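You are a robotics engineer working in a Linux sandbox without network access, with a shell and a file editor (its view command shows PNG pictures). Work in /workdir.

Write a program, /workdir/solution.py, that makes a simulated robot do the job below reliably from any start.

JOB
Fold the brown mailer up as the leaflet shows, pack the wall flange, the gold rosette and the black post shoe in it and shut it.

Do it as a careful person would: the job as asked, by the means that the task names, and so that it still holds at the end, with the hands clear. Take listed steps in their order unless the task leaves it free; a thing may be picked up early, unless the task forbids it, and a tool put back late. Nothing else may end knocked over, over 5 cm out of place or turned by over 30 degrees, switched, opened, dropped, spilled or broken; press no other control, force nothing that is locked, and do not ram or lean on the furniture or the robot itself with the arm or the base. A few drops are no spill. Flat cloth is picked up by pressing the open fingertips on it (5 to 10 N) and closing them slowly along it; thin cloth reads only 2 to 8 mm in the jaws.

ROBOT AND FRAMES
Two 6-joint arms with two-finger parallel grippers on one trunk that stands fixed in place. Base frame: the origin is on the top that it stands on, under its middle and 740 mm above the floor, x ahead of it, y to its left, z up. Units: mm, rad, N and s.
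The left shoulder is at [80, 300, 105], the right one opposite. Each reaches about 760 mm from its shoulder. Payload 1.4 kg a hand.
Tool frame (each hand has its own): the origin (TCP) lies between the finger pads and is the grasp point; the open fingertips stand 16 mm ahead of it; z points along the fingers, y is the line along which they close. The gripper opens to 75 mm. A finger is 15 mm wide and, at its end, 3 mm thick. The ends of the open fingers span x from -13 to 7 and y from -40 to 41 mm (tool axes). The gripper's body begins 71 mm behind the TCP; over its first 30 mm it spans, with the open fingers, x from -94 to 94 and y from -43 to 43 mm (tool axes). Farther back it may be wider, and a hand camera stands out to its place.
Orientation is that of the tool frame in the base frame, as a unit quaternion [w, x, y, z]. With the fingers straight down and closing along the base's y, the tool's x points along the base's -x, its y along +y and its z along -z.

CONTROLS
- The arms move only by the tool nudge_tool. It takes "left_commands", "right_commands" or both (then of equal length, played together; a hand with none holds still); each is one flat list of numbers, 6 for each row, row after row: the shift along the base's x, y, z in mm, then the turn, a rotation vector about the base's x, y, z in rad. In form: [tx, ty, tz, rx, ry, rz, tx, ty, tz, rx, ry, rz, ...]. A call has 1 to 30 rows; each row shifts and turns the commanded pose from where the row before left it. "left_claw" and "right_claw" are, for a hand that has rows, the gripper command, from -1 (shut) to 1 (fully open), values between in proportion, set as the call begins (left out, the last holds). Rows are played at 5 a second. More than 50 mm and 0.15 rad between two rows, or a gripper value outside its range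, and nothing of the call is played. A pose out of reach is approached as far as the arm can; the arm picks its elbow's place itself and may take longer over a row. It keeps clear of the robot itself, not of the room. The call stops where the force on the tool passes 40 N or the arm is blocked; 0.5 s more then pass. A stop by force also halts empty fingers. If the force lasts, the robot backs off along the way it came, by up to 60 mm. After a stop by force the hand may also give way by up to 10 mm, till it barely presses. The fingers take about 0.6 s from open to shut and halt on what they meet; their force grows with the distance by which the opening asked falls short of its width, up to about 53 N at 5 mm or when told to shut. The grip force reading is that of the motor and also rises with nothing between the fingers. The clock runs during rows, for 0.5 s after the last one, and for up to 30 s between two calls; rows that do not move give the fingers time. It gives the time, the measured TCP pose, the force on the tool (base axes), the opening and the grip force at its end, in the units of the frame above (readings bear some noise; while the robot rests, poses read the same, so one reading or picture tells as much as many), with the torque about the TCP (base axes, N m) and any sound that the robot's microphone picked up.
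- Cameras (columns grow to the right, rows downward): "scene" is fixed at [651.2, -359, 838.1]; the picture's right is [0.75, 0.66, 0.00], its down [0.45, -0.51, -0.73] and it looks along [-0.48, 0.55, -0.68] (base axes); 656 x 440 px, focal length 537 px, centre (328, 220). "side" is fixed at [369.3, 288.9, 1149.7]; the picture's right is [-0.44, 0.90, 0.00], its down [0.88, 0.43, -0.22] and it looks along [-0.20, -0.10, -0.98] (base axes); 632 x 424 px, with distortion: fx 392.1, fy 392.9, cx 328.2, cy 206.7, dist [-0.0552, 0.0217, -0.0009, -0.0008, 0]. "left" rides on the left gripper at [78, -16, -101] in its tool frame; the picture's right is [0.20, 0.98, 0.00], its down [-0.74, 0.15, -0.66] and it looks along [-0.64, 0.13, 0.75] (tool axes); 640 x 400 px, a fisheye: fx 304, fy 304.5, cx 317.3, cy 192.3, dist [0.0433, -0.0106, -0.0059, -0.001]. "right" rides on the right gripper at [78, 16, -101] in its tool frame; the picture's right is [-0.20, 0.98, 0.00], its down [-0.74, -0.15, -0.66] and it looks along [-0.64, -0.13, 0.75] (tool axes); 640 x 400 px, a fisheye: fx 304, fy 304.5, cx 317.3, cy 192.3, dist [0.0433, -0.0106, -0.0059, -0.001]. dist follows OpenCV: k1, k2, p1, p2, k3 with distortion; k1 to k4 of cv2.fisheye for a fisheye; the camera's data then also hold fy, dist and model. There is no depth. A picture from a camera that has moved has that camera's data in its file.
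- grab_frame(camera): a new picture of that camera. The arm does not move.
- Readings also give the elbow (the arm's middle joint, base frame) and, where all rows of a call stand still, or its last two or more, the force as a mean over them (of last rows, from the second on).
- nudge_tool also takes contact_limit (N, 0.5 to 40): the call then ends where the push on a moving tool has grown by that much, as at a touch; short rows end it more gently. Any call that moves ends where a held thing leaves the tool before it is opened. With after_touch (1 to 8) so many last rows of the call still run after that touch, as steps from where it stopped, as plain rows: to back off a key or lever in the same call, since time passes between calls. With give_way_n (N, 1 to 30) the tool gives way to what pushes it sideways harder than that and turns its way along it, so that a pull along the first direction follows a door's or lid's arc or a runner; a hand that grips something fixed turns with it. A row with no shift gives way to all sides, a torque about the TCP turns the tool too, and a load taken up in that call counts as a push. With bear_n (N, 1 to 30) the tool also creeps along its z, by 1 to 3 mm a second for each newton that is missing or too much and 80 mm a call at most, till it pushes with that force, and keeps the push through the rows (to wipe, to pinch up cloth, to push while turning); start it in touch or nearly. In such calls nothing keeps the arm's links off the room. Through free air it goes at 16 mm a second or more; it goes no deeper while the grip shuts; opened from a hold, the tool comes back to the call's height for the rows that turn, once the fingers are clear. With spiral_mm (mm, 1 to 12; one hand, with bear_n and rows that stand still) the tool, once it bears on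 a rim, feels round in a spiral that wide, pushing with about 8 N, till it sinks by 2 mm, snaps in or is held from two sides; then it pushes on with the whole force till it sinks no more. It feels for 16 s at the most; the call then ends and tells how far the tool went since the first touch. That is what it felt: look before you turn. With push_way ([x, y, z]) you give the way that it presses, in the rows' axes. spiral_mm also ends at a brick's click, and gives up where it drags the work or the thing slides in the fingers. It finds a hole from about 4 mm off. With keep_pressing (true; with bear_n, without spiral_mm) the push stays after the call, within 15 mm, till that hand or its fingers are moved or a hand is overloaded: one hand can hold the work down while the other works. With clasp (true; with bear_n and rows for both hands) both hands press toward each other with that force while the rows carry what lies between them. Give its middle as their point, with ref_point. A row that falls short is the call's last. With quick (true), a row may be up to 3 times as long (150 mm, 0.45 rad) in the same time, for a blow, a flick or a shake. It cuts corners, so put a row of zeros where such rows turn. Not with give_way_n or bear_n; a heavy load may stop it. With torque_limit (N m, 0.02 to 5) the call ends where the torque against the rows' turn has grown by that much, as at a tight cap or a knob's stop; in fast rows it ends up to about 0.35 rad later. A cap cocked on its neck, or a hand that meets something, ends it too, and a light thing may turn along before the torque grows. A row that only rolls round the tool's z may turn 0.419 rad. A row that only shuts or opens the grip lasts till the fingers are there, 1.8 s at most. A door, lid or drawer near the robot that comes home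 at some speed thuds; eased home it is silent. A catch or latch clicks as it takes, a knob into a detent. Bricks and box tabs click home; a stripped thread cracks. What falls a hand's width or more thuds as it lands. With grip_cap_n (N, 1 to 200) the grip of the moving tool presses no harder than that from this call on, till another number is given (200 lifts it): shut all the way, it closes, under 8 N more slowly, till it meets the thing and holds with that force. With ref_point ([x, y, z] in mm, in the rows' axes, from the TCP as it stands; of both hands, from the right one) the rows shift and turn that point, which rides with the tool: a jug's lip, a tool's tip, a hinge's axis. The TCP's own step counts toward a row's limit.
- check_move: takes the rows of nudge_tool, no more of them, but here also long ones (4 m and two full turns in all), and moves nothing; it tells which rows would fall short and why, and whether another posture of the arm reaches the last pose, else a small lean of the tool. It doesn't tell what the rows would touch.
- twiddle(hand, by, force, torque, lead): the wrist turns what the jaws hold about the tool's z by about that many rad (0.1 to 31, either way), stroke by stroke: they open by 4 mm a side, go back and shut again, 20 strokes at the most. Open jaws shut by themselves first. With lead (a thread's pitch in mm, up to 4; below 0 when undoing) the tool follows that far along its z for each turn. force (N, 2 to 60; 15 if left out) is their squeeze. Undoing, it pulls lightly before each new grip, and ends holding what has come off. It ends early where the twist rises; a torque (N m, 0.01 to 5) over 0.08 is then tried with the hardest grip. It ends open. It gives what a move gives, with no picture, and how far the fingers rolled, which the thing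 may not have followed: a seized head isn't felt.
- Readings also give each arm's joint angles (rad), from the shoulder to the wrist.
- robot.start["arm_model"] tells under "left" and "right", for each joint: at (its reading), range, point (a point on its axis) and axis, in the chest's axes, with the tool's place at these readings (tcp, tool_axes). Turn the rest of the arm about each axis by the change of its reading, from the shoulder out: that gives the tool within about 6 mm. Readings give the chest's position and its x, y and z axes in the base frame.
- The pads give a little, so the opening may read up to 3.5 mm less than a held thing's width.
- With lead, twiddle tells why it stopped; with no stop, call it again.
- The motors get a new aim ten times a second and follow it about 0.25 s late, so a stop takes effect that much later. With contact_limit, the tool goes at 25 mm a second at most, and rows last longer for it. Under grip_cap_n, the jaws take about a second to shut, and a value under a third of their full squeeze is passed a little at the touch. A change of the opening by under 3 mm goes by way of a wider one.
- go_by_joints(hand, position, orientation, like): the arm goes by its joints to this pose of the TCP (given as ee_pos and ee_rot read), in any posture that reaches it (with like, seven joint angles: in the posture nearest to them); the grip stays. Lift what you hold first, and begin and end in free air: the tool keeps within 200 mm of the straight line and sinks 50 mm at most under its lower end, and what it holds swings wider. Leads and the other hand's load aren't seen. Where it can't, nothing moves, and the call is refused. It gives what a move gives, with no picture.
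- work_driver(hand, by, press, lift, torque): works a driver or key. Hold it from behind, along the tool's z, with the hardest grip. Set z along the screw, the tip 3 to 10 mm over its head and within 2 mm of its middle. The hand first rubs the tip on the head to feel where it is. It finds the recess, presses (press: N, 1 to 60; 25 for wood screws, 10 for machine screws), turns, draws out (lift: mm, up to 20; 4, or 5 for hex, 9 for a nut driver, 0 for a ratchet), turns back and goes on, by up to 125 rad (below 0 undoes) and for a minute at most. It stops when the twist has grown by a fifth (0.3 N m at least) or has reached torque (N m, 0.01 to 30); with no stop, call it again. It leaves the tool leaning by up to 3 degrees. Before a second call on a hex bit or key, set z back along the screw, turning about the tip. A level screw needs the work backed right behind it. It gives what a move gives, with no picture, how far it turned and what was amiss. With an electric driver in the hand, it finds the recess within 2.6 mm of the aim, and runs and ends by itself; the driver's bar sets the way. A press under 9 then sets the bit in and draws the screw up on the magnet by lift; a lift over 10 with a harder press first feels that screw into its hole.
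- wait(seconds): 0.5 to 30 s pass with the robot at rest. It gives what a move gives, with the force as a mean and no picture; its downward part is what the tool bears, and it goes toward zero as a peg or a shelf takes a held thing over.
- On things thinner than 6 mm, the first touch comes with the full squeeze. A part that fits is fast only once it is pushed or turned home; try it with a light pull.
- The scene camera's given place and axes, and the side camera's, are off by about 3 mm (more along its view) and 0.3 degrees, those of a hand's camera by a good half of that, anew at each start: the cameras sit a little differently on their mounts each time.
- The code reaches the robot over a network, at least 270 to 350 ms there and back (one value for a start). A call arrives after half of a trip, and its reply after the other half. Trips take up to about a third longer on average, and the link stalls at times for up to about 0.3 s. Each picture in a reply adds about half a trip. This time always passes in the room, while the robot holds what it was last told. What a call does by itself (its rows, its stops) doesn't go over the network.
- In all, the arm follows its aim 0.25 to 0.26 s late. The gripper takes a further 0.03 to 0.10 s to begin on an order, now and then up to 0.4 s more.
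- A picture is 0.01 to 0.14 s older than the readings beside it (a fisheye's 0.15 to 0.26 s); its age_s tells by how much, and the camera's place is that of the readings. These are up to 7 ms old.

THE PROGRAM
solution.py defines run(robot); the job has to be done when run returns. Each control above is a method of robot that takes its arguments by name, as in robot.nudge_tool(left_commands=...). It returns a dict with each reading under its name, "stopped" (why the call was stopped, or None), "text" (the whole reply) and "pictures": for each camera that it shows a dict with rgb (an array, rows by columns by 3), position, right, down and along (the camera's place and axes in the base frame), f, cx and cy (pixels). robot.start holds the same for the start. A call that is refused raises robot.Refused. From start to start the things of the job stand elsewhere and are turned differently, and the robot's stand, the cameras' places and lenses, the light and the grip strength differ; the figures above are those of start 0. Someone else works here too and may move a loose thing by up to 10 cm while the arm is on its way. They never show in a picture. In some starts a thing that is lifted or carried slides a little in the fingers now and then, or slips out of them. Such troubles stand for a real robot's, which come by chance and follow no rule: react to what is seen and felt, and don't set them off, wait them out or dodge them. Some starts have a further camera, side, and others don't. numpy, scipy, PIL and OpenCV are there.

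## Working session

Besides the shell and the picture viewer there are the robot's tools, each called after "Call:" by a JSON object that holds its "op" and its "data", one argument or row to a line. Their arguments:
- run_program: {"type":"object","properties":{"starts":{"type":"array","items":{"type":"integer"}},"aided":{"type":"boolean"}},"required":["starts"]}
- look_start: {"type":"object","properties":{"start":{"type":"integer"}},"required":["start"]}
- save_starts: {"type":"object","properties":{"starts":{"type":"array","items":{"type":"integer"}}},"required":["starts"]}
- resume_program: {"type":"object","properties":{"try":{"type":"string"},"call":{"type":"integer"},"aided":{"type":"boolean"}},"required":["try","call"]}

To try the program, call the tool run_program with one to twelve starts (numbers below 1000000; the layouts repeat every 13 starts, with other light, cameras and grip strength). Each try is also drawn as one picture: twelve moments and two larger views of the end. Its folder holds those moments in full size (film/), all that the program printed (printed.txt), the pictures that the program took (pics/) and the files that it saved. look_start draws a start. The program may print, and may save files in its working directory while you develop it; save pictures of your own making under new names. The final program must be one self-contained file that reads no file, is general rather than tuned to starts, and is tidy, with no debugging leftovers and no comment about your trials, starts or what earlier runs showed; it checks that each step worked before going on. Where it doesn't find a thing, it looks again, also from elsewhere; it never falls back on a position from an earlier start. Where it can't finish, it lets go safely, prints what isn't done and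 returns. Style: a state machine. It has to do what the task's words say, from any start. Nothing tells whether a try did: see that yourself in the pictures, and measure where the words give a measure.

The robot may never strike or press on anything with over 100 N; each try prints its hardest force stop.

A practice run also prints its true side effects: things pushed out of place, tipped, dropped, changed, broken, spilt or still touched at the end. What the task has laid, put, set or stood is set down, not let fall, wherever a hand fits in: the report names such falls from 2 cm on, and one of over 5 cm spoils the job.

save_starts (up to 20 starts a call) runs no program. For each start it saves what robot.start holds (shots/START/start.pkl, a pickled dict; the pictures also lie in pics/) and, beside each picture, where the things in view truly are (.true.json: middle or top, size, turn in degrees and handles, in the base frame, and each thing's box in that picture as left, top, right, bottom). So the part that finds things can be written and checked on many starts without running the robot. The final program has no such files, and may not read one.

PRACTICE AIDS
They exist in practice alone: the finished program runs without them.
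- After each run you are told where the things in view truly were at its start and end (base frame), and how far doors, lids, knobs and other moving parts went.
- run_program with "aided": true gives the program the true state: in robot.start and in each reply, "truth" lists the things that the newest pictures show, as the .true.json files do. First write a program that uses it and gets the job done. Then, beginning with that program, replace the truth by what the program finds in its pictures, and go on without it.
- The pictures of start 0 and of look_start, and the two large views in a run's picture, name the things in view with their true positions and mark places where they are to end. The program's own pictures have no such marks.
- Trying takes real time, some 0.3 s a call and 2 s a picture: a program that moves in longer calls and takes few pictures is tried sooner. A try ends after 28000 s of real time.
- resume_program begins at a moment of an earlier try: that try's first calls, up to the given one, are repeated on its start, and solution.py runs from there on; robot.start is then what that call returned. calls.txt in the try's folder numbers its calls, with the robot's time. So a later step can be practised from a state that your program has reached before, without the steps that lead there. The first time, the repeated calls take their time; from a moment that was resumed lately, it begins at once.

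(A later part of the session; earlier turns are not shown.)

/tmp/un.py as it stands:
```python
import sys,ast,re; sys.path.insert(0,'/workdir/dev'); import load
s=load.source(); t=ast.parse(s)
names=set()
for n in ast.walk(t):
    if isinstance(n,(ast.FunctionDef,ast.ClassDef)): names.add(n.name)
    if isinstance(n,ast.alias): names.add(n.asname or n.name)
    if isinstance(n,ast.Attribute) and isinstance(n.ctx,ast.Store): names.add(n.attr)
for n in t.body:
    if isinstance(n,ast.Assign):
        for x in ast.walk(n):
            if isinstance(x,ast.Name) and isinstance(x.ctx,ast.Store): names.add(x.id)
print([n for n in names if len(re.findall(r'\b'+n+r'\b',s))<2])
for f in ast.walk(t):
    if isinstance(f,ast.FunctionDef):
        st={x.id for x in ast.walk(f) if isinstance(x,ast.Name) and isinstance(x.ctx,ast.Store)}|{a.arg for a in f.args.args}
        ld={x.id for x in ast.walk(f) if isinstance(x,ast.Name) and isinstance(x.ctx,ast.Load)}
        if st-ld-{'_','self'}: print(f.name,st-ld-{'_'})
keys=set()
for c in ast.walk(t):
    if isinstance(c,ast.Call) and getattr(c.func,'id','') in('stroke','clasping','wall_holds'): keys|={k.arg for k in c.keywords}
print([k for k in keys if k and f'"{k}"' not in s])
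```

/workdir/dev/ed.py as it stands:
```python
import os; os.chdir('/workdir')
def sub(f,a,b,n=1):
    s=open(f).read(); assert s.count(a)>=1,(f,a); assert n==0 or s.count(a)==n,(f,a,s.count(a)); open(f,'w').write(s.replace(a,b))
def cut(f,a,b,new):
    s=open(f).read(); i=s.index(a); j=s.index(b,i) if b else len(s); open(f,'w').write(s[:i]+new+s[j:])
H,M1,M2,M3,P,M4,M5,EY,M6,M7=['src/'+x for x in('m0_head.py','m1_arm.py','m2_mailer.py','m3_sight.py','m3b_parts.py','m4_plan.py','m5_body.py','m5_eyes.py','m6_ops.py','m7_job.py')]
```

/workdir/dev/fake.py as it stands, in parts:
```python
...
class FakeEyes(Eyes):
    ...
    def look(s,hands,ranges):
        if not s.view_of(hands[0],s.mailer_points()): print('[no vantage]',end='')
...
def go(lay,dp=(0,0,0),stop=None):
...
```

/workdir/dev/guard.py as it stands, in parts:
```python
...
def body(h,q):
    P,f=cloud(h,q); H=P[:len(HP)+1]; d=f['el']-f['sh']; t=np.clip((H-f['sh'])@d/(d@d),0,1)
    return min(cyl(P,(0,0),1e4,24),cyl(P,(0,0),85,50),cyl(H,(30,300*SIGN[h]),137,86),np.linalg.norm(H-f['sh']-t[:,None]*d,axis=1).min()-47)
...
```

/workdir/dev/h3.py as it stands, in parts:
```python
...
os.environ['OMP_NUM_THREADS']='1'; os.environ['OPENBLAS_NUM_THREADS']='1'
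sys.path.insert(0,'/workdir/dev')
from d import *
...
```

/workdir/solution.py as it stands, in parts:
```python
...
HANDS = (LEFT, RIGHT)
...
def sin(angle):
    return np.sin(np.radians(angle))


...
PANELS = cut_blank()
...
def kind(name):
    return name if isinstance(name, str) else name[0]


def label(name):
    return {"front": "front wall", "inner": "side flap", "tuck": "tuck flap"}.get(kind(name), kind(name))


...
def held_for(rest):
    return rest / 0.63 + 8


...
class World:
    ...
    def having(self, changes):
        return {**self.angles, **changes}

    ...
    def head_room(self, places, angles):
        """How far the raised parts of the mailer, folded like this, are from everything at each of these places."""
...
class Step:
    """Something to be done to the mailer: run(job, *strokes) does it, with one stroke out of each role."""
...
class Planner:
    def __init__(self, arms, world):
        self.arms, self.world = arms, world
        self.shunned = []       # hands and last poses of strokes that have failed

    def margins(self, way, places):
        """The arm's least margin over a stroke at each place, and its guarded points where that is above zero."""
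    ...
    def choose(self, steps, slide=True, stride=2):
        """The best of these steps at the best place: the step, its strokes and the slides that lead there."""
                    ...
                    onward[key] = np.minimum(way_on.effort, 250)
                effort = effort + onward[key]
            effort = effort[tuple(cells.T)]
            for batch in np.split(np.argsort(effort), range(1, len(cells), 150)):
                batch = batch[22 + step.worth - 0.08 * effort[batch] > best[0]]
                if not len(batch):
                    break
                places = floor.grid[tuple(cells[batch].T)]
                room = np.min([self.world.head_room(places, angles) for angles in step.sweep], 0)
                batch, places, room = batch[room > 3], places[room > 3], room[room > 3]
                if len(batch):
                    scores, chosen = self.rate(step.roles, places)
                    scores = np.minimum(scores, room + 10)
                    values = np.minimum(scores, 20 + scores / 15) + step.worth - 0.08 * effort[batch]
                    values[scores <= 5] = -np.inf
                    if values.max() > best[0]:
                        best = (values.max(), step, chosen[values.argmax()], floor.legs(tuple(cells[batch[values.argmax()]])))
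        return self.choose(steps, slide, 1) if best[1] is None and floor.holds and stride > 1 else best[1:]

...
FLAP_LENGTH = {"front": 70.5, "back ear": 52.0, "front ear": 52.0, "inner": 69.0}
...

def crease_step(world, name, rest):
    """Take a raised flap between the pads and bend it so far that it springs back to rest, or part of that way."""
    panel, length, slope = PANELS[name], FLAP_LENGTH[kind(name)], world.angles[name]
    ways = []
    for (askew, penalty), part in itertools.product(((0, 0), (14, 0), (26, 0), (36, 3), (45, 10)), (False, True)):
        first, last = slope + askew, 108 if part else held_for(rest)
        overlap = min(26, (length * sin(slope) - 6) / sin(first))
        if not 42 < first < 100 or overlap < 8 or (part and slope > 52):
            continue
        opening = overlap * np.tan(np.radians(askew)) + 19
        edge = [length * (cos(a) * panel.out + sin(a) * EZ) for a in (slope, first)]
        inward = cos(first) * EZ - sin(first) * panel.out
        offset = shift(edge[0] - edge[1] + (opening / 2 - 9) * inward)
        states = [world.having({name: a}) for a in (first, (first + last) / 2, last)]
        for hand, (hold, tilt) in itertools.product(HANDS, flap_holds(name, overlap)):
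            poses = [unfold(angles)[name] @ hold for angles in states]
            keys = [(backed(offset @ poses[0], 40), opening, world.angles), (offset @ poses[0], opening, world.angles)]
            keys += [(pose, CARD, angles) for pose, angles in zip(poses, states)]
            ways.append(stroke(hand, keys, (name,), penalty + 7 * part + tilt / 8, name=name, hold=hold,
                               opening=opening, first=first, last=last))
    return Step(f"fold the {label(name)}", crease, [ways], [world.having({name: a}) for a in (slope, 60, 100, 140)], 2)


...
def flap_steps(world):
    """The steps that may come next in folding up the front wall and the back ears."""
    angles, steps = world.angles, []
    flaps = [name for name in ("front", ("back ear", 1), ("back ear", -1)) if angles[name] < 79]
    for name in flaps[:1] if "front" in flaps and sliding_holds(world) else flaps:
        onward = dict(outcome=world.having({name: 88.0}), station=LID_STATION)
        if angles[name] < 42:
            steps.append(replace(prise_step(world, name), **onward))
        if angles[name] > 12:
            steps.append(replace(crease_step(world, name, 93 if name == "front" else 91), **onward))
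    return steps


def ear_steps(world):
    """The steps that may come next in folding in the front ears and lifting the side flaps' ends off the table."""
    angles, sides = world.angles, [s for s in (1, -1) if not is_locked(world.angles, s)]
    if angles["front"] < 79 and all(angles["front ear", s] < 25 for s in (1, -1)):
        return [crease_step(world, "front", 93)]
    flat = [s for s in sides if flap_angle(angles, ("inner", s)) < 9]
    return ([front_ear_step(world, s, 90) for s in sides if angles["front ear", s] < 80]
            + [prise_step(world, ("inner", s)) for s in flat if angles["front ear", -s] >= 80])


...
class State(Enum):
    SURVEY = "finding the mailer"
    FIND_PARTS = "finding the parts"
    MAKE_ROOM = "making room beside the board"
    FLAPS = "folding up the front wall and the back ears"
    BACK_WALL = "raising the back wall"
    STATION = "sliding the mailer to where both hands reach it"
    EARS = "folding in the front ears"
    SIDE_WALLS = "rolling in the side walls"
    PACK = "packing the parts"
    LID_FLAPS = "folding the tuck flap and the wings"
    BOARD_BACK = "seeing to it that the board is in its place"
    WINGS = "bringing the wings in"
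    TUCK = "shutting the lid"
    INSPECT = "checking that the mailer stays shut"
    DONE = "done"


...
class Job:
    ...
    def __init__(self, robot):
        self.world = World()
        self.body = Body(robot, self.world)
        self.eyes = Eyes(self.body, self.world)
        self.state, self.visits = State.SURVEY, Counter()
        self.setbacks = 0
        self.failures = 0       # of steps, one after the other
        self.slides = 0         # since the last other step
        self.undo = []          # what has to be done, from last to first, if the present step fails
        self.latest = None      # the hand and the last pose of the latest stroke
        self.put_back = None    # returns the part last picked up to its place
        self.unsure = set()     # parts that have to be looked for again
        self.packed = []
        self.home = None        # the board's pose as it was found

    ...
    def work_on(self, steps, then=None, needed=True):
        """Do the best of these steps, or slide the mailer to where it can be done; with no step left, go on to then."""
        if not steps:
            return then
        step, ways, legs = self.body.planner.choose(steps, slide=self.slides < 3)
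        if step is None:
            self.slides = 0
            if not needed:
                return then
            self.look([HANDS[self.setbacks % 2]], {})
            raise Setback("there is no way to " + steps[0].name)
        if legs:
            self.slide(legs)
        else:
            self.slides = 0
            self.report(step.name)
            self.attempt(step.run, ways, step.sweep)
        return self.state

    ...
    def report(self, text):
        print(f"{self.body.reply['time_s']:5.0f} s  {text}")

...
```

View /workdir/v/ends.png

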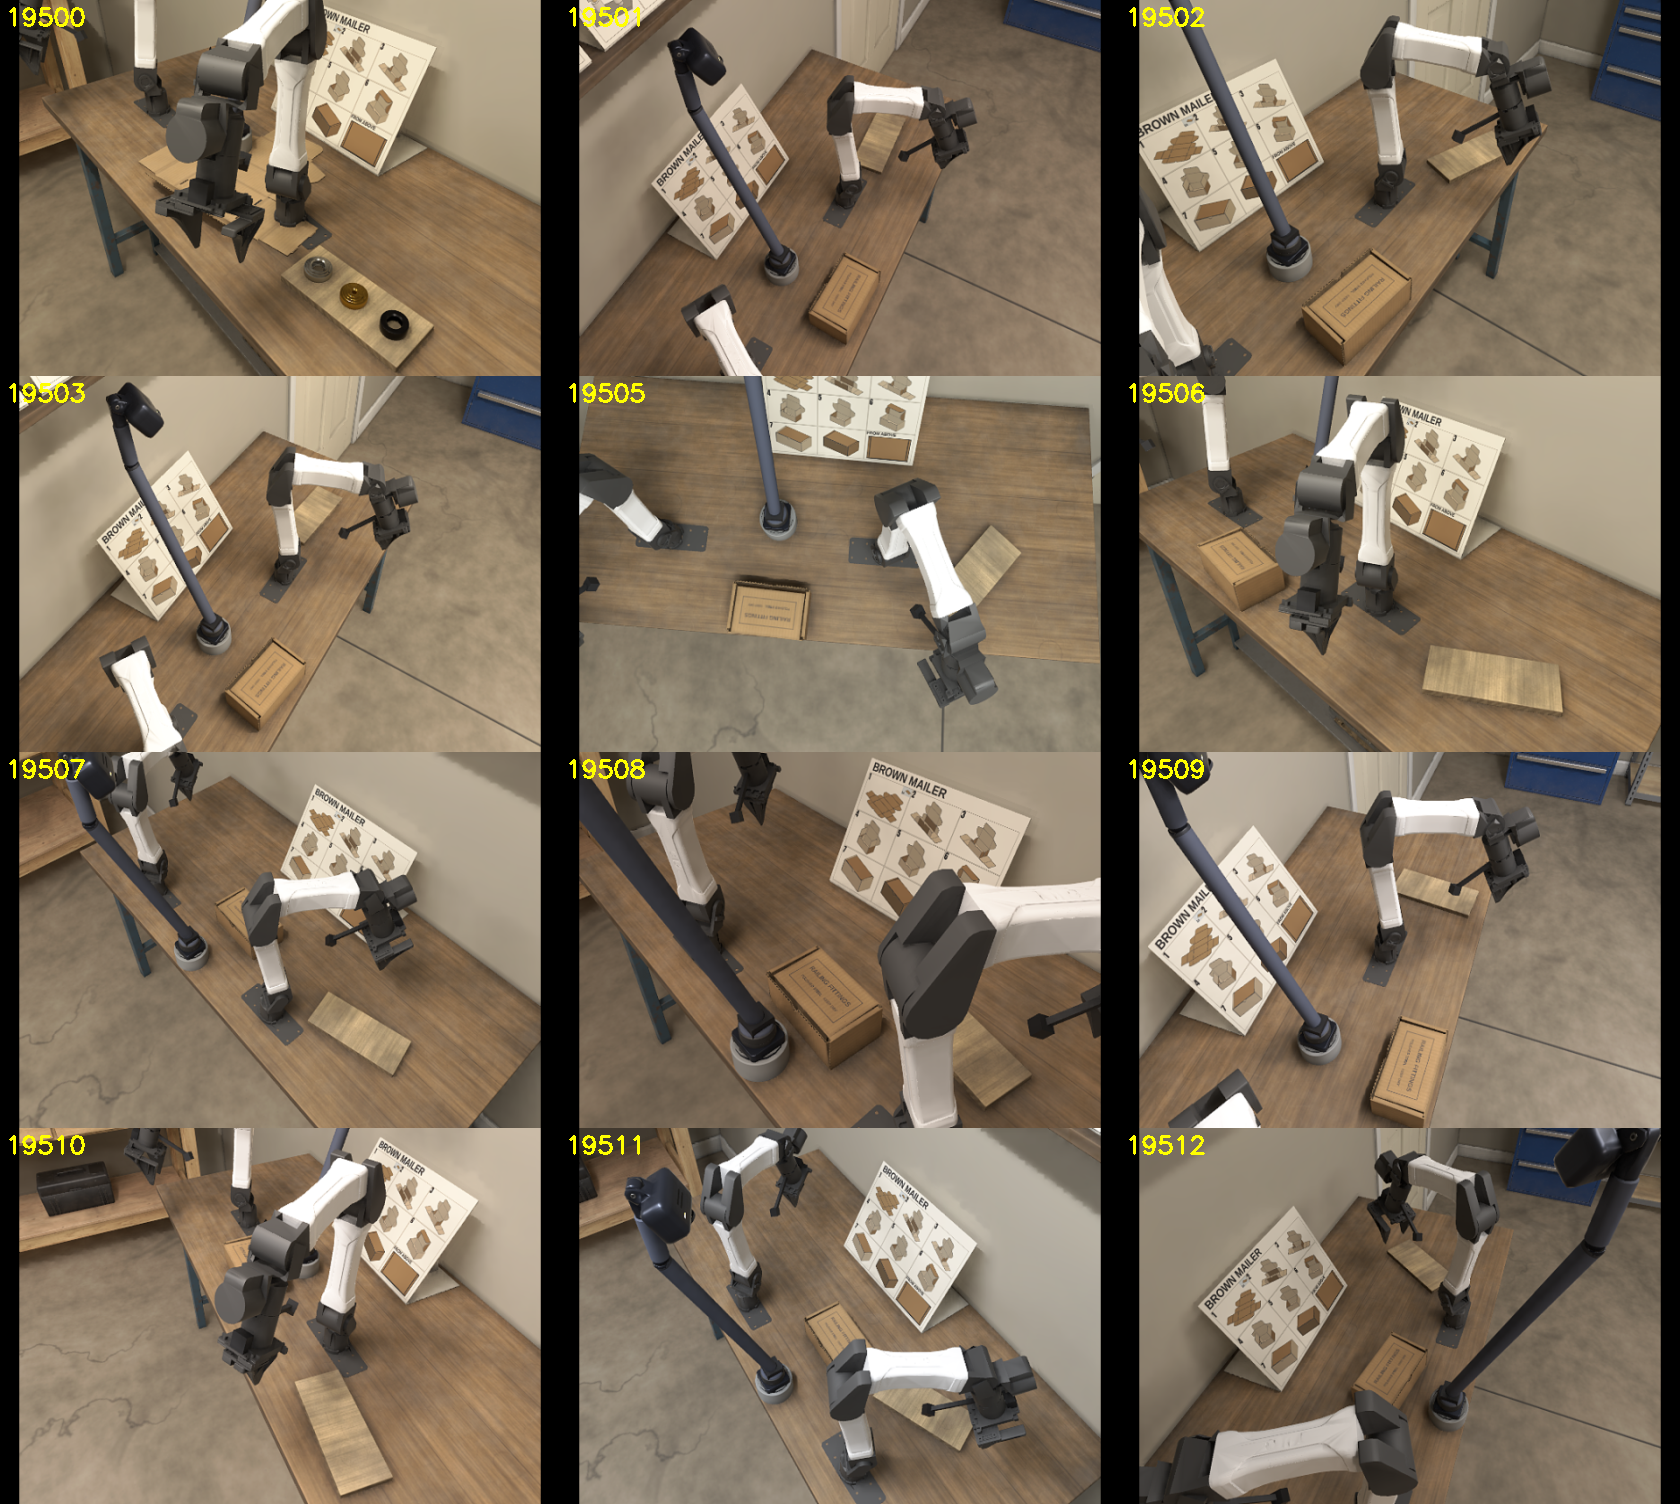

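```bash
cd /workdir; cat > dev/e1.py <<'E'
from ed import *
sub(M6,'''def crease_step(world, name, rest):
    """Take a raised flap between the pads and bend it so far that it springs back to rest, or part of that way."""
    panel, length, slope = PANELS[name], FLAP_LENGTH[kind(name)], world.angles[name]
    ways = []
    for (askew, penalty), part in itertools.product(((0, 0), (14, 0), (26, 0), (36, 3), (45, 10)), (False, True)):
        first, last = slope + askew, 108 if part else held_for(rest)
        overlap = min(26, (length * sin(slope) - 6) / sin(first))
        if not 42 < first < 100 or overlap < 8 or (part and slope > 52):
            continue
''','''def crease_steps(world, name, rest):
    """A flap is bent so far that it springs back to rest or, short of room or reach, till the mailer can be slid by it."""
    lasts = [held_for(rest)] + [108] * int(world.angles[name] < 56)
    return [crease_step(world, name, last) for last in lasts]


def crease_step(world, name, last):
    """Take a raised flap between the pads and bend it over to the angle last."""
    panel, length, slope = PANELS[name], FLAP_LENGTH[kind(name)], world.angles[name]
    ways, part = [], last < 120
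    for askew, penalty in (0, 0), (14, 0), (26, 0), (36, 3), (45, 10):
        first = slope + askew
        overlap = min(26, (length * sin(slope) - 6) / sin(first))
        if not 42 < first < 100 or overlap < 8:
            continue
''')
sub(M6,'''    return Step(f"fold the {label(name)}", crease, [ways], [world.having({name: a}) for a in (slope, 60, 100, 140)], 2)
''','''    sweep = [world.having({name: a}) for a in (slope, 60, 100, min(last, 140))]
    return Step(f"fold the {label(name)}", crease, [ways], sweep, 2)
''')
sub(M6,'''            steps.append(replace(crease_step(world, name, 93 if name == "front" else 91), **onward))
''','''            steps += [replace(step, **onward) for step in crease_steps(world, name, 93 if name == "front" else 91)]
''')
sub(M6,'''        return [crease_step(world, "front", 93)]
''','''        return crease_steps(world, "front", 93)
''')
sub(M4,'''        self.shunned = []       # hands and last poses of strokes that have failed
''','''        self.shunned = []       # hands and last poses of strokes that have failed
        self.leeway = 0         # how much of the usual margins is given up, after no step was found with them
''')
sub(M4,'''                room = np.min([self.world.head_room(places, angles) for angles in step.sweep], 0)
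''','''                room = np.min([self.world.head_room(places, angles) for angles in step.sweep], 0) + self.leeway
''')
sub(M4,'''                    values[scores <= 5] = -np.inf
''','''                    values[scores <= 5 - self.leeway / 3] = -np.inf
''')
sub(M7,'''        step, ways, legs = self.body.planner.choose(steps, slide=self.slides < 3)
        if step is None:
            self.slides = 0
            if not needed:
                return then
            self.look([HANDS[self.setbacks % 2]], {})
''','''        planner = self.body.planner
        step, ways, legs = planner.choose(steps, slide=self.slides < 3)
        if step is None:
            self.slides = 0
            if not needed:
                return then
            planner.leeway = min(planner.leeway + 4, 12)
            self.look([HANDS[self.setbacks % 2]], {})
''')
sub(M7,'''        else:
            self.slides = 0
            self.report(step.name)
''','''        else:
            self.slides = planner.leeway = 0
            self.report(step.name)
''')
E
python3 dev/e1.py && ./B; diff <(cat bak/090/solution.py) solution.py; cat > /tmp/t3.py <<'E'
import sys; sys.path.insert(0,'/workdir/dev')
from fake import *
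import fake
d.MOST_SETBACKS=3
for a in sys.argv[1:]:
    v=[float(x) for x in a.split(',')]
    try: go(int(v[0]),v[1:] or (0,0,0),'BACK_WALL')
    except Exception as e: print('EXC',repr(e))
E
(timeout 170 ./R /tmp/t3.py 0,1,4,1 0 1 2 3 > /tmp/o1.txt 2>&1 &  timeout 170 ./R /tmp/t3.py 4 5 6 7 8 > /tmp/o2.txt 2>&1; wait); cat /tmp/o1.txt /tmp/o2.txt
```

```text
  2805  17557 140078 /workdir/solution.py
1047a1048
>         self.leeway = 0         # how much of the usual margins is given up, after no step was found with them
1123c1124
<                 room = np.min([self.world.head_room(places, angles) for angles in step.sweep], 0)
---
>                 room = np.min([self.world.head_room(places, angles) for angles in step.sweep], 0) + self.leeway
1129c1130
<                     values[scores <= 5] = -np.inf
---
>                     values[scores <= 5 - self.leeway / 3] = -np.inf
1782,1783c1783,1790
< def crease_step(world, name, rest):
<     """Take a raised flap between the pads and bend it so far that it springs back to rest, or part of that way."""
---
> def crease_steps(world, name, rest):
>     """A flap is bent so far that it springs back to rest or, short of room or reach, till the mailer can be slid by it."""
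>     lasts = [held_for(rest)] + [108] * int(world.angles[name] < 56)
>     return [crease_step(world, name, last) for last in lasts]
> 
> 
> def crease_step(world, name, last):
>     """Take a raised flap between the pads and bend it over to the angle last."""
1785,1787c1792,1794
<     ways = []
<     for (askew, penalty), part in itertools.product(((0, 0), (14, 0), (26, 0), (36, 3), (45, 10)), (False, True)):
<         first, last = slope + askew, 108 if part else held_for(rest)
---
>     ways, part = [], last < 120
>     for askew, penalty in (0, 0), (14, 0), (26, 0), (36, 3), (45, 10):
>         first = slope + askew
1789c1796
<         if not 42 < first < 100 or overlap < 8 or (part and slope > 52):
---
>         if not 42 < first < 100 or overlap < 8:
1802c1809,1810
<     return Step(f"fold the {label(name)}", crease, [ways], [world.having({name: a}) for a in (slope, 60, 100, 140)], 2)
---
>     sweep = [world.having({name: a}) for a in (slope, 60, 100, min(last, 140))]
>     return Step(f"fold the {label(name)}", crease, [ways], sweep, 2)
2189c2197
<             steps.append(replace(crease_step(world, name, 93 if name == "front" else 91), **onward))
---
>             steps += [replace(step, **onward) for step in crease_steps(world, name, 93 if name == "front" else 91)]
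2197c2205
<         return [crease_step(world, "front", 93)]
---
>         return crease_steps(world, "front", 93)
2712c2720,2721
<         step, ways, legs = self.body.planner.choose(steps, slide=self.slides < 3)
---
>         planner = self.body.planner
>         step, ways, legs = planner.choose(steps, slide=self.slides < 3)
2716a2726
>             planner.leeway = min(planner.leeway + 4, 12)
2722c2732
<             self.slides = 0
---
>             self.slides = planner.leeway = 0
0 [130. 130.  99.] | | | prisefront:l27 creasefront:l17 l>(185,-130,-152) creasefront:r21 r>(131,2,-92) priseLBe:r27 priseRBe:l25 creaseLBe:l19 creaseLBe:r19 creaseRBe:r19 creaseRBe:l19 |    calls 134 sim 341s cpu 74s
0 [130. 130.  99.] | | | prisefront:l27 creasefront:l17 l>(184,-134,-153) creasefront:r21 r>(130,-2,-93) priseLBe:r27 priseRBe:l24 creaseLBe:l19 creaseLBe:r19 creaseRBe:r17 creaseRBe:l19 |    calls 134 sim 342s cpu 62s
1 [143.  98.  81.] | | | prisefront:r25 creasefront:r15 l>(233,131,81) creasefront:l21 l>(179,-34,141) 4 [144. 111.  84.] | | | prisefront:r25 creasefront:r15 l>(180,-120,-156) creasefront:r21 r>(126,12,-96) priseRBe:l27 priseLBe:r27 creaseLBe:l19 creaseLBe:r19 creaseRBe:r19 creaseRBe:l19 |    calls 133 sim 331s cpu 73s
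5 [152. 105.  64.] | | | prisefront:l23 creasefront:r20 l>(188,-159,-152) creasefront:r21 r>(116,6,-92) priseRBe:l27 priseLBe:r25 creaseRBe:r19 creaseRBe:l19 creaseLBe:l19 creaseLBe:r19 |    calls 134 sim 337s cpu 71s
6 [136. 138.  83.] | | | prisefront:r25 creasefront:r15 r>(172,105,-25) creasefront:l21 
```

```bash
cd /workdir; cat > /tmp/s2.py <<'E'
import sys,glob,cv2,numpy as np,os
run=sys.argv[1]; ims=[]
for d in sorted(glob.glob(f'/workdir/runs/{run}_start*')):
    fs=sorted([f for f in glob.glob(d+'/pics/*_right.png')],key=lambda f:int(os.path.basename(f).split('_')[0]))
    im=cv2.imread(fs[-1]); im=cv2.resize(im[:300,60:580],(560,323),interpolation=cv2.INTER_CUBIC)
    cv2.putText(im,d.split('start')[-1],(5,25),0,.8,(0,255,255),2); ims.append(im)
while len(ims)%3: ims.append(0*ims[0])
cv2.imwrite('/workdir/v/ends.png',np.vstack([np.hstack(ims[i:i+3]) for i in range(0,len(ims),3)]))
E
python3 /tmp/s2.py 090; python3 /tmp/un.py 2>&1 | tail -5; awk 'length>128' solution.py | wc -l
```

```text
['back_wall', '__post_init__', 'inspect', 'lid_flaps', 'make_room', 'side_walls', 'board_back']
['penalty']
0
```

View /workdir/v/ends.png

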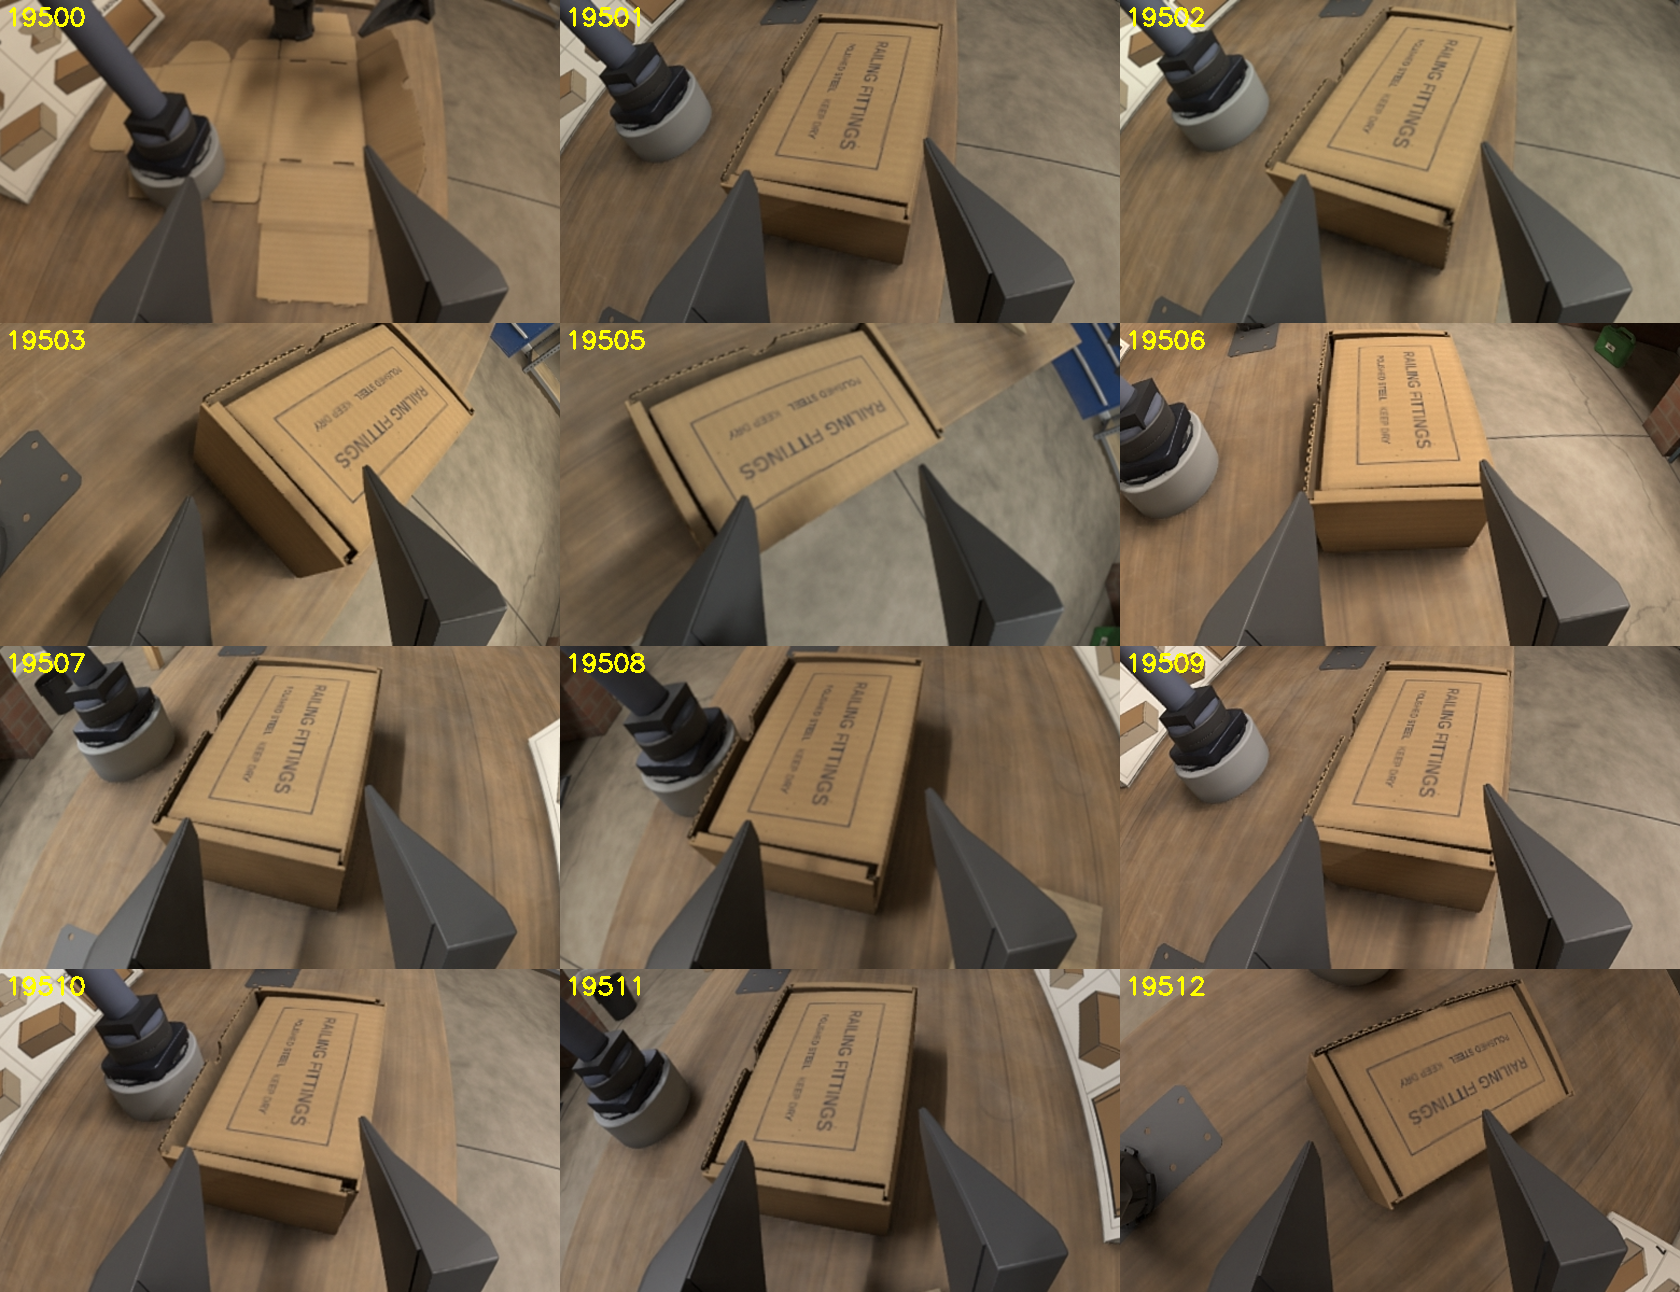

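```bash
cd /workdir; ls runs/090_start19510 | head; for f in runs/090_start19510/*.txt runs/090_start19510/*.json; do echo $f $(wc -c < $f); done; sed -n 660,900p src/m6_ops.py; sed -n 95,132p src/m2_mailer.py
```

```text
calls.txt
film
film.png
pics
printed.txt
solution.py
runs/090_start19510/calls.txt 20675
runs/090_start19510/printed.txt 1277
runs/090_start19510/*.json

def put_back(job, hand, name, around):
    """Set a part that is still held down where it came from; one that is gone has to be found again."""
    body, arm = job.body, job.body.arms[hand]
    if arm.loaded and has_load(arm, name):
        body.travel(hand, raised(around, 55))
        body.move(hand, raised(around, 10), around, raised(around, -2), step=12)
    elif job.world.has_inside(name) and not arm.loaded:
        return
    else:
        job.world.parts[name] = arm.pose[:3, 3] * (1, 1, 0)
    arm.loaded = False
    job.unsure.add(name)
    if norm(arm.pose[:3, 3] - around[:3, 3]) < 30:
        body.move(hand, around, around, raised(around, 55), opening=75, step=20)


# ------------------------------------------------------------------------------------ shutting

def sloping(angles, slope):
    return {**angles, "lid": 180 - angles["back"] - slope}


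def flap_is_inside(angles):
    """Whether the tuck flap's tip is behind the front wall. Outside, it and the lid would spring well away from it."""
    return lid_slope(angles) < 13 or carry(unfold(angles)["tuck"], vec(0, 301, 0)[None])[0, 1] > -78


def lid_flap_steps(world, name, last):
    """Take the tuck flap or a wing of the upright lid by its edge and break its crease, best with the mailer held."""
    if name == "tuck":
        holds = [((32, s * 56), s * heading) for s in (1, -1) for heading in (70, 80, 90)]
    else:
        holds = [((38, name[1] * 3), -name[1] * heading) for heading in (25, 40, 55)]
    ways = []
    states = [world.having({name: a}) for a in np.linspace(world.angles[name], last, 5)]
    for hand, (spot, heading), side, lid in itertools.product(HANDS, holds, (1, -1), (0, -8)):
        course = states[:1] + [{**angles, "lid": angles["lid"] + lid} for angles in states[1:]]
        ways.append(clasping(hand, name, hold_on(name, spot, heading, side), course, penalty=-lid / 2,
                             last=last, lid=course[-1]["lid"]))
    step = Step(f"fold the {label(name)}", fold_lid_flap, [ways], states, -15)
    return [replace(step, roles=[ways, wall_holds(world, 1) + wall_holds(world, -1)], worth=0), step]


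def fold_lid_flap(job, way, holder=None):
    name, last, lid = way.how["name"], way.how["last"], job.world.angles["lid"]
    if holder:
        hold_down(job, holder)
    hold = clasp(job, way)
    lead(job, way.hand, name, hold, {name: last, "lid": way.how["lid"]}, press=3 if holder else 7)
    job.body.wait(5)
    lead(job, way.hand, name, hold, {name: set_after(last), "lid": lid}, press=2)
    let_go(job, way.hand)
    if holder:
        release(job, holder)


def cupping(angles, name, spot, reach, opening, side, tilt, skew=0.0, gap=0.0):
    """The open hand round the outside of a crease: one fingertip on the flap, reach from the crease and at spot
    along it, the other a gap away from the flap's parent, skew farther along."""
    panel, poses, angle = PANELS[name], unfold(angles), angles[name]
    behind = np.sqrt((opening - 2) ** 2 - skew ** 2 - (reach * sin(angle) + gap) ** 2) - reach * cos(angle)
    root = panel.hinge + spot * panel.axis - CARD / 2 * EZ
    flap = carry(poses[name], np.array([root + reach * panel.out]))[0]
    parent = carry(poses[panel.parent], np.array([root + skew * panel.axis - behind * panel.out - gap * EZ]))[0]
    up = cross(flap - parent, poses[name][:3, :3] @ panel.axis)
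    camera = cross(up, flap - parent)
    return hand_at((flap + parent) / 2, up / norm(up), side * camera / norm(camera), tilt) @ shift((-7.5 * np.sign(tilt), 0, 0))


def wing_ways(world, s, course):
    """Strokes in which a hand comes from the side, cups a wing's crease, follows a course and leaves to the side again.

    Each row of the course gives the lid's slope, and where the front fingertip is: as on a wing at this angle,
    this far out from its crease and this far along."""
    name, hand, ways = ("wing", s), RIGHT if s > 0 else LEFT, []
    states = [sloping(world.having({name: max(wing, 90)}), slope) for slope, wing, *_ in course]
    for tilt, (skew, opening) in itertools.product((30, 40, 50, 60), ((0, 49), (15, 52), (25, 55))):
        poses = [cupping({**angles, name: wing}, name, -s * depth, reach, opening, -s, tilt, -s * skew)
                 for angles, (_, wing, reach, depth) in zip(states, course)]
        first, last = (unfold(angles)["lid"][:3, :3] for angles in (states[0], states[-1]))
        keys = [(shift(first @ vec(s * out, 0, -back)) @ poses[0], opening, world.angles) for out, back in ((70, 12), (35, 10))]
        keys += [(shift(first @ vec(0, 0, -3)) @ poses[0], opening, states[0])]
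        keys += [(pose, opening, angles) for pose, angles in zip(poses[1:], states[1:])]
        keys += [(shift(last @ vec(s * out, 0, -15)) @ poses[-1], opening, states[-1]) for out in (10, 70)]
        ways.append(stroke(hand, keys, (name, "lid"), name=name, opening=opening))
    return ways


def overbend_step(world, s):
    """Bend a wing in farther, with the mailer held. Wings that stand wide open would wedge it out from between the hands."""
    course = [(lid_slope(world.angles), wing, 41, 12) for wing in (96, 104, 112, 96)]
    return Step("overbend a wing", overbend, [wing_ways(world, s, course), wall_holds(world, -s)], [world.angles])


def overbend(job, way, holder):
    body, hand = job.body, way.hand
    hold_down(job, holder)
    poses = approach(job, way, way.how["opening"])
    body.move(hand, *poses[1:4], step=10)
    body.insist({hand: poses[4:5]})
    body.wait(5)
    body.move(hand, *poses[5:], step=15)
    job.world.angles[way.how["name"]] = set_after(110)
    release(job, holder)


def wings_step(world):
    """Each hand holds a wing in with one fingertip and brings the lid down with the other. Once the wings are
    between the walls, the hands roll up and take the lid so low that it cannot spring back far enough to free them."""
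    slopes = np.linspace(lid_slope(world.angles), 42, 4)
    course = list(zip(slopes, (108, 108, 105, 99), [41] * 4, (17, 12, 8, 5)))
    course += [(32, 72, 32, 6), (20, 58, 28, 6), (36, 58, 28, 6), (54, 58, 28, 6)]
    sweep = [sloping(world.having({("wing", s): 90 for s in (1, -1)}), slope) for slope in slopes]
    return Step("bring the wings in", bring_wings_in, [wing_ways(world, s, course) for s in (1, -1)], sweep)


def bring_wings_in(job, *ways):
    body = job.body
    for way in reversed(ways):
        approach(job, way, way.how["opening"])
    poses = {way.hand: job.world.pose @ way.poses for way in ways}
    body.move_both({hand: path[1:2] for hand, path in poses.items()})
    body.move_both({hand: [path[2]] * 4 + list(path[3:8]) for hand, path in poses.items()}, step=8)
    body.wait(5)
    body.move_both({hand: path[8:] for hand, path in poses.items()}, step=15)
    job.world.angles.update(sloping(job.world.angles, 52) | {("wing", s): 88.0 for s in (1, -1)})


def pinning_ways(world):
    """Ways to pin the mailer to the table with the shut fingertips on a side wall's top."""
    ways = []
    for (hand, s), lean, tilt in itertools.product(((RIGHT, 1), (LEFT, -1)), (30, 40), (0, 15)):
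        pose = shift((0, -36, 0)) @ side_hand(s, 94, 75.5 + 7.5 * sin(tilt), lean, tilt, 0)
        keys = [(shift((s * out, 0, up)) @ pose, 0, world.angles) for out, up in ((35, 45), (0, 0))]
        ways.append(stroke(hand, keys, [(part, s) for part in ("outer", "top", "inner", "wing", "front ear")],
                           tilt / 5 + lean / 10, press=(0, 16), s=s))
    return ways


def tuck_step(world):
    """The open hand cups the lid's front edge, folds the flap under and lowers its tip behind the front wall.
    Then the hand moves forward, and its rear finger presses the lid home. The lid draws the back wall upright."""
    first, back = lid_slope(world.angles), world.angles["back"]
    # the lid's slope, the back wall's and the flap's angles, the front fingertip's reach and the rear one's gap
    course = [(first, back, world.angles["tuck"], 48, 8), (min(first, 58), back, 80, 48, 9), (min(first, 56), back, 110, 48, 8),
              (41, 88, 115, 47, 2), (32, 89, 114, 43, 0), (25, 90, 107, 36, 0), (18, 90, 100, 26, 0)]
    states = [sloping(world.having({"back": wall, "tuck": flap}), slope) for slope, wall, flap, *_ in course]
    ways = []
    for (hand, s), spot, lean in itertools.product(((RIGHT, 1), (LEFT, -1)), (0, 15, 30), (35, 42, 50)):
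        poses = [cupping(angles, "tuck", s * spot, reach, 70, s, lean, gap=gap)
                 for angles, (*_, reach, gap) in zip(states, course)]
        keys = [(raised(poses[0], height), 70, states[0]) for height in (45, 12)] + list(zip(poses[1:], [70] * 6, states[1:]))
        for slope, y in ((14, 192), (7, 205), (0, 205)):
            angles = sloping(world.having({"back": 89, "tuck": 85}), slope)
            rear = carry(unfold(angles)["lid"], vec(s * spot, y, 0)[None])[0]
            keys.append((hand_at(rear - 37 * EY, EZ, s * EX, lean) @ shift((-7.5, 0, 0)), 75, angles))
        ways.append(stroke(hand, keys, ("tuck", "lid"), spot / 10))
    return Step("tuck the flap in", tuck_in, [ways, pinning_ways(world)], states)


def pin(job, holder):
    """Pin the mailer down by a side wall; returns what lets go of it again."""
    body, hand = job.body, holder.hand
    beside, wall = approach(job, holder, 0)
    wall = raised(wall, body.touch_down(hand, wall))
    body.move(hand, Push(wall, -16 * EZ - 2 * holder.how["s"] * job.world.pose[:3, 0]), step=15)
    return partial(body.move, hand, wall, raised(wall, 8), beside, step=20)


def tuck_in(job, way, holder):
    body, hand = job.body, way.hand
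    unpin = pin(job, holder)
    poses = approach(job, way, 70)
    body.move(hand, poses[1])
    body.insist({hand: poses[2:8]})
    body.grip({hand: 75})
    body.move(hand, *[Push(pose, -force * EZ, (7.5, 37 * SIGN[hand], 0)) for pose, force in zip(poses[8:], (9, 8, 10))], step=8)
    body.wait(8)
    body.move(hand, raised(poses[-1], 15), raised(poses[-1], 70), step=15)
    unpin()
    job.world.angles.update(sloping(job.world.having({"back": 89.0}), 0), tuck=83.0)


def reopen_step(world):
    """Put the shut fingers under a flap that has stayed outside, and lift the lid till the flap clears the front wall."""
    states, ways = [sloping(world.angles, slope) for slope in np.linspace(lid_slope(world.angles), 58, 4)], []
    for (hand, s), lean, tilt, out in itertools.product(((RIGHT, 1), (LEFT, -1)), (45, 55), (0, 20, 40), (14, 24, 34)):
        up = vec(s * sin(lean), 0, cos(lean))
        poses = [hand_at(carry(unfold(angles)["tuck"], vec(s * 82, 237 + out, 0)[None])[0] - 22 * up - 8 * EZ, up, -EY, tilt)
                 for angles in states]
        keys = [(backed(raised(poses[0], -8), away), 0, states[0]) for away in (60, 0)]
        keys += [(pose, 0, angles) for pose, angles in zip(poses[1:], states[1:])]
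        keys.append((backed(raised(poses[-1], -12), 60), 0, states[-1]))
        ways.append(stroke(hand, keys, ("tuck",), out / 5 + (55 - lean) / 4))
    return Step("lift the lid again", reopen, [ways, pinning_ways(world)], states)


def reopen(job, way, holder):
    body, hand, unpin = job.body, way.hand, pin(job, holder)
    poses = approach(job, way, 0)
    body.move(hand, *poses[1:-1], step=12)
    body.wait(5)
    body.move(hand, raised(poses[-2], -12), poses[-1], step=20)
    unpin()
    job.world.angles.update(sloping(job.world.angles, 46), tuck=28.0)


def shut_step(world):
    """Press the lid down with the shut fingertips."""
    states = [sloping(world.angles, slope) for slope in (lid_slope(world.angles), 0)]
    ways = []
    for hand, heading, tilt in itertools.product((RIGHT, LEFT), range(0, 360, 45), (0, 15, 30)):
        poses = [hand_at(carry(unfold(angles)["lid"], vec(0, 215, 0)[None])[0] + 7.5 * sin(tilt) * EZ, EZ,
                         vec(cos(heading), sin(heading), 0), tilt) for angles in states]
        keys = [(backed(poses[0], 35), 0, states[0])] + list(zip(poses, (0, 0), states))
        ways.append(stroke(hand, keys, ("tuck", "lid"), tilt / 10, press=(0, 5, 12)))
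    return Step("press the lid shut", shut, [ways], states)


def shut(job, way):
    body, hand = job.body, way.hand
    poses = approach(job, way, 0)
    body.move(hand, poses[1], Push(poses[2], -12 * EZ), step=10)
    body.wait(6)
    body.move(hand, poses[2], poses[1], poses[0], step=15)
    job.world.angles.update(sloping(job.world.angles, 0))


def card_points(angles, spacing=45):
    """Points along all edges of the mailer, in its own axes."""
    points = []
    for name, pose in unfold(angles).items():
        ring = PANELS[name].outline
        for a, b in zip(ring, np.roll(ring, -1, 0)):
            n = int(norm(b - a) // spacing) + 1
            points.append(carry(pose, along(vec(*a, CARD / 2), vec(*b, CARD / 2), np.arange(n) / n)))
    return np.vstack(points)


def side_wall(s):
    """The panels that make up a finished side wall."""
    return [(part, s) for part in ("outer", "top", "inner", "front ear", "back ear")]


def is_locked(angles, s):
    return angles["outer", s] > 80 and angles["top", s] + angles["inner", s] > 170


def lid_slope(angles):
    return 180 - angles["back"] - angles["lid"]


def free_hinges(angles):
    return [name for name in HINGES if not any(is_locked(angles, s) and name in side_wall(s) for s in (1, -1))]


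def set_after(held):
    """The angle to which a crease springs back after being held at an angle."""
    return 0.63 * (held - 8)


def held_for(rest):
    return rest / 0.63 + 8
bash: runs/090_start19510/*.json: No such file or directory
```

```bash
cd /workdir; mkdir -p bak/091; cp src/*.py solution.py bak/091/
```

```text
(no output)
```

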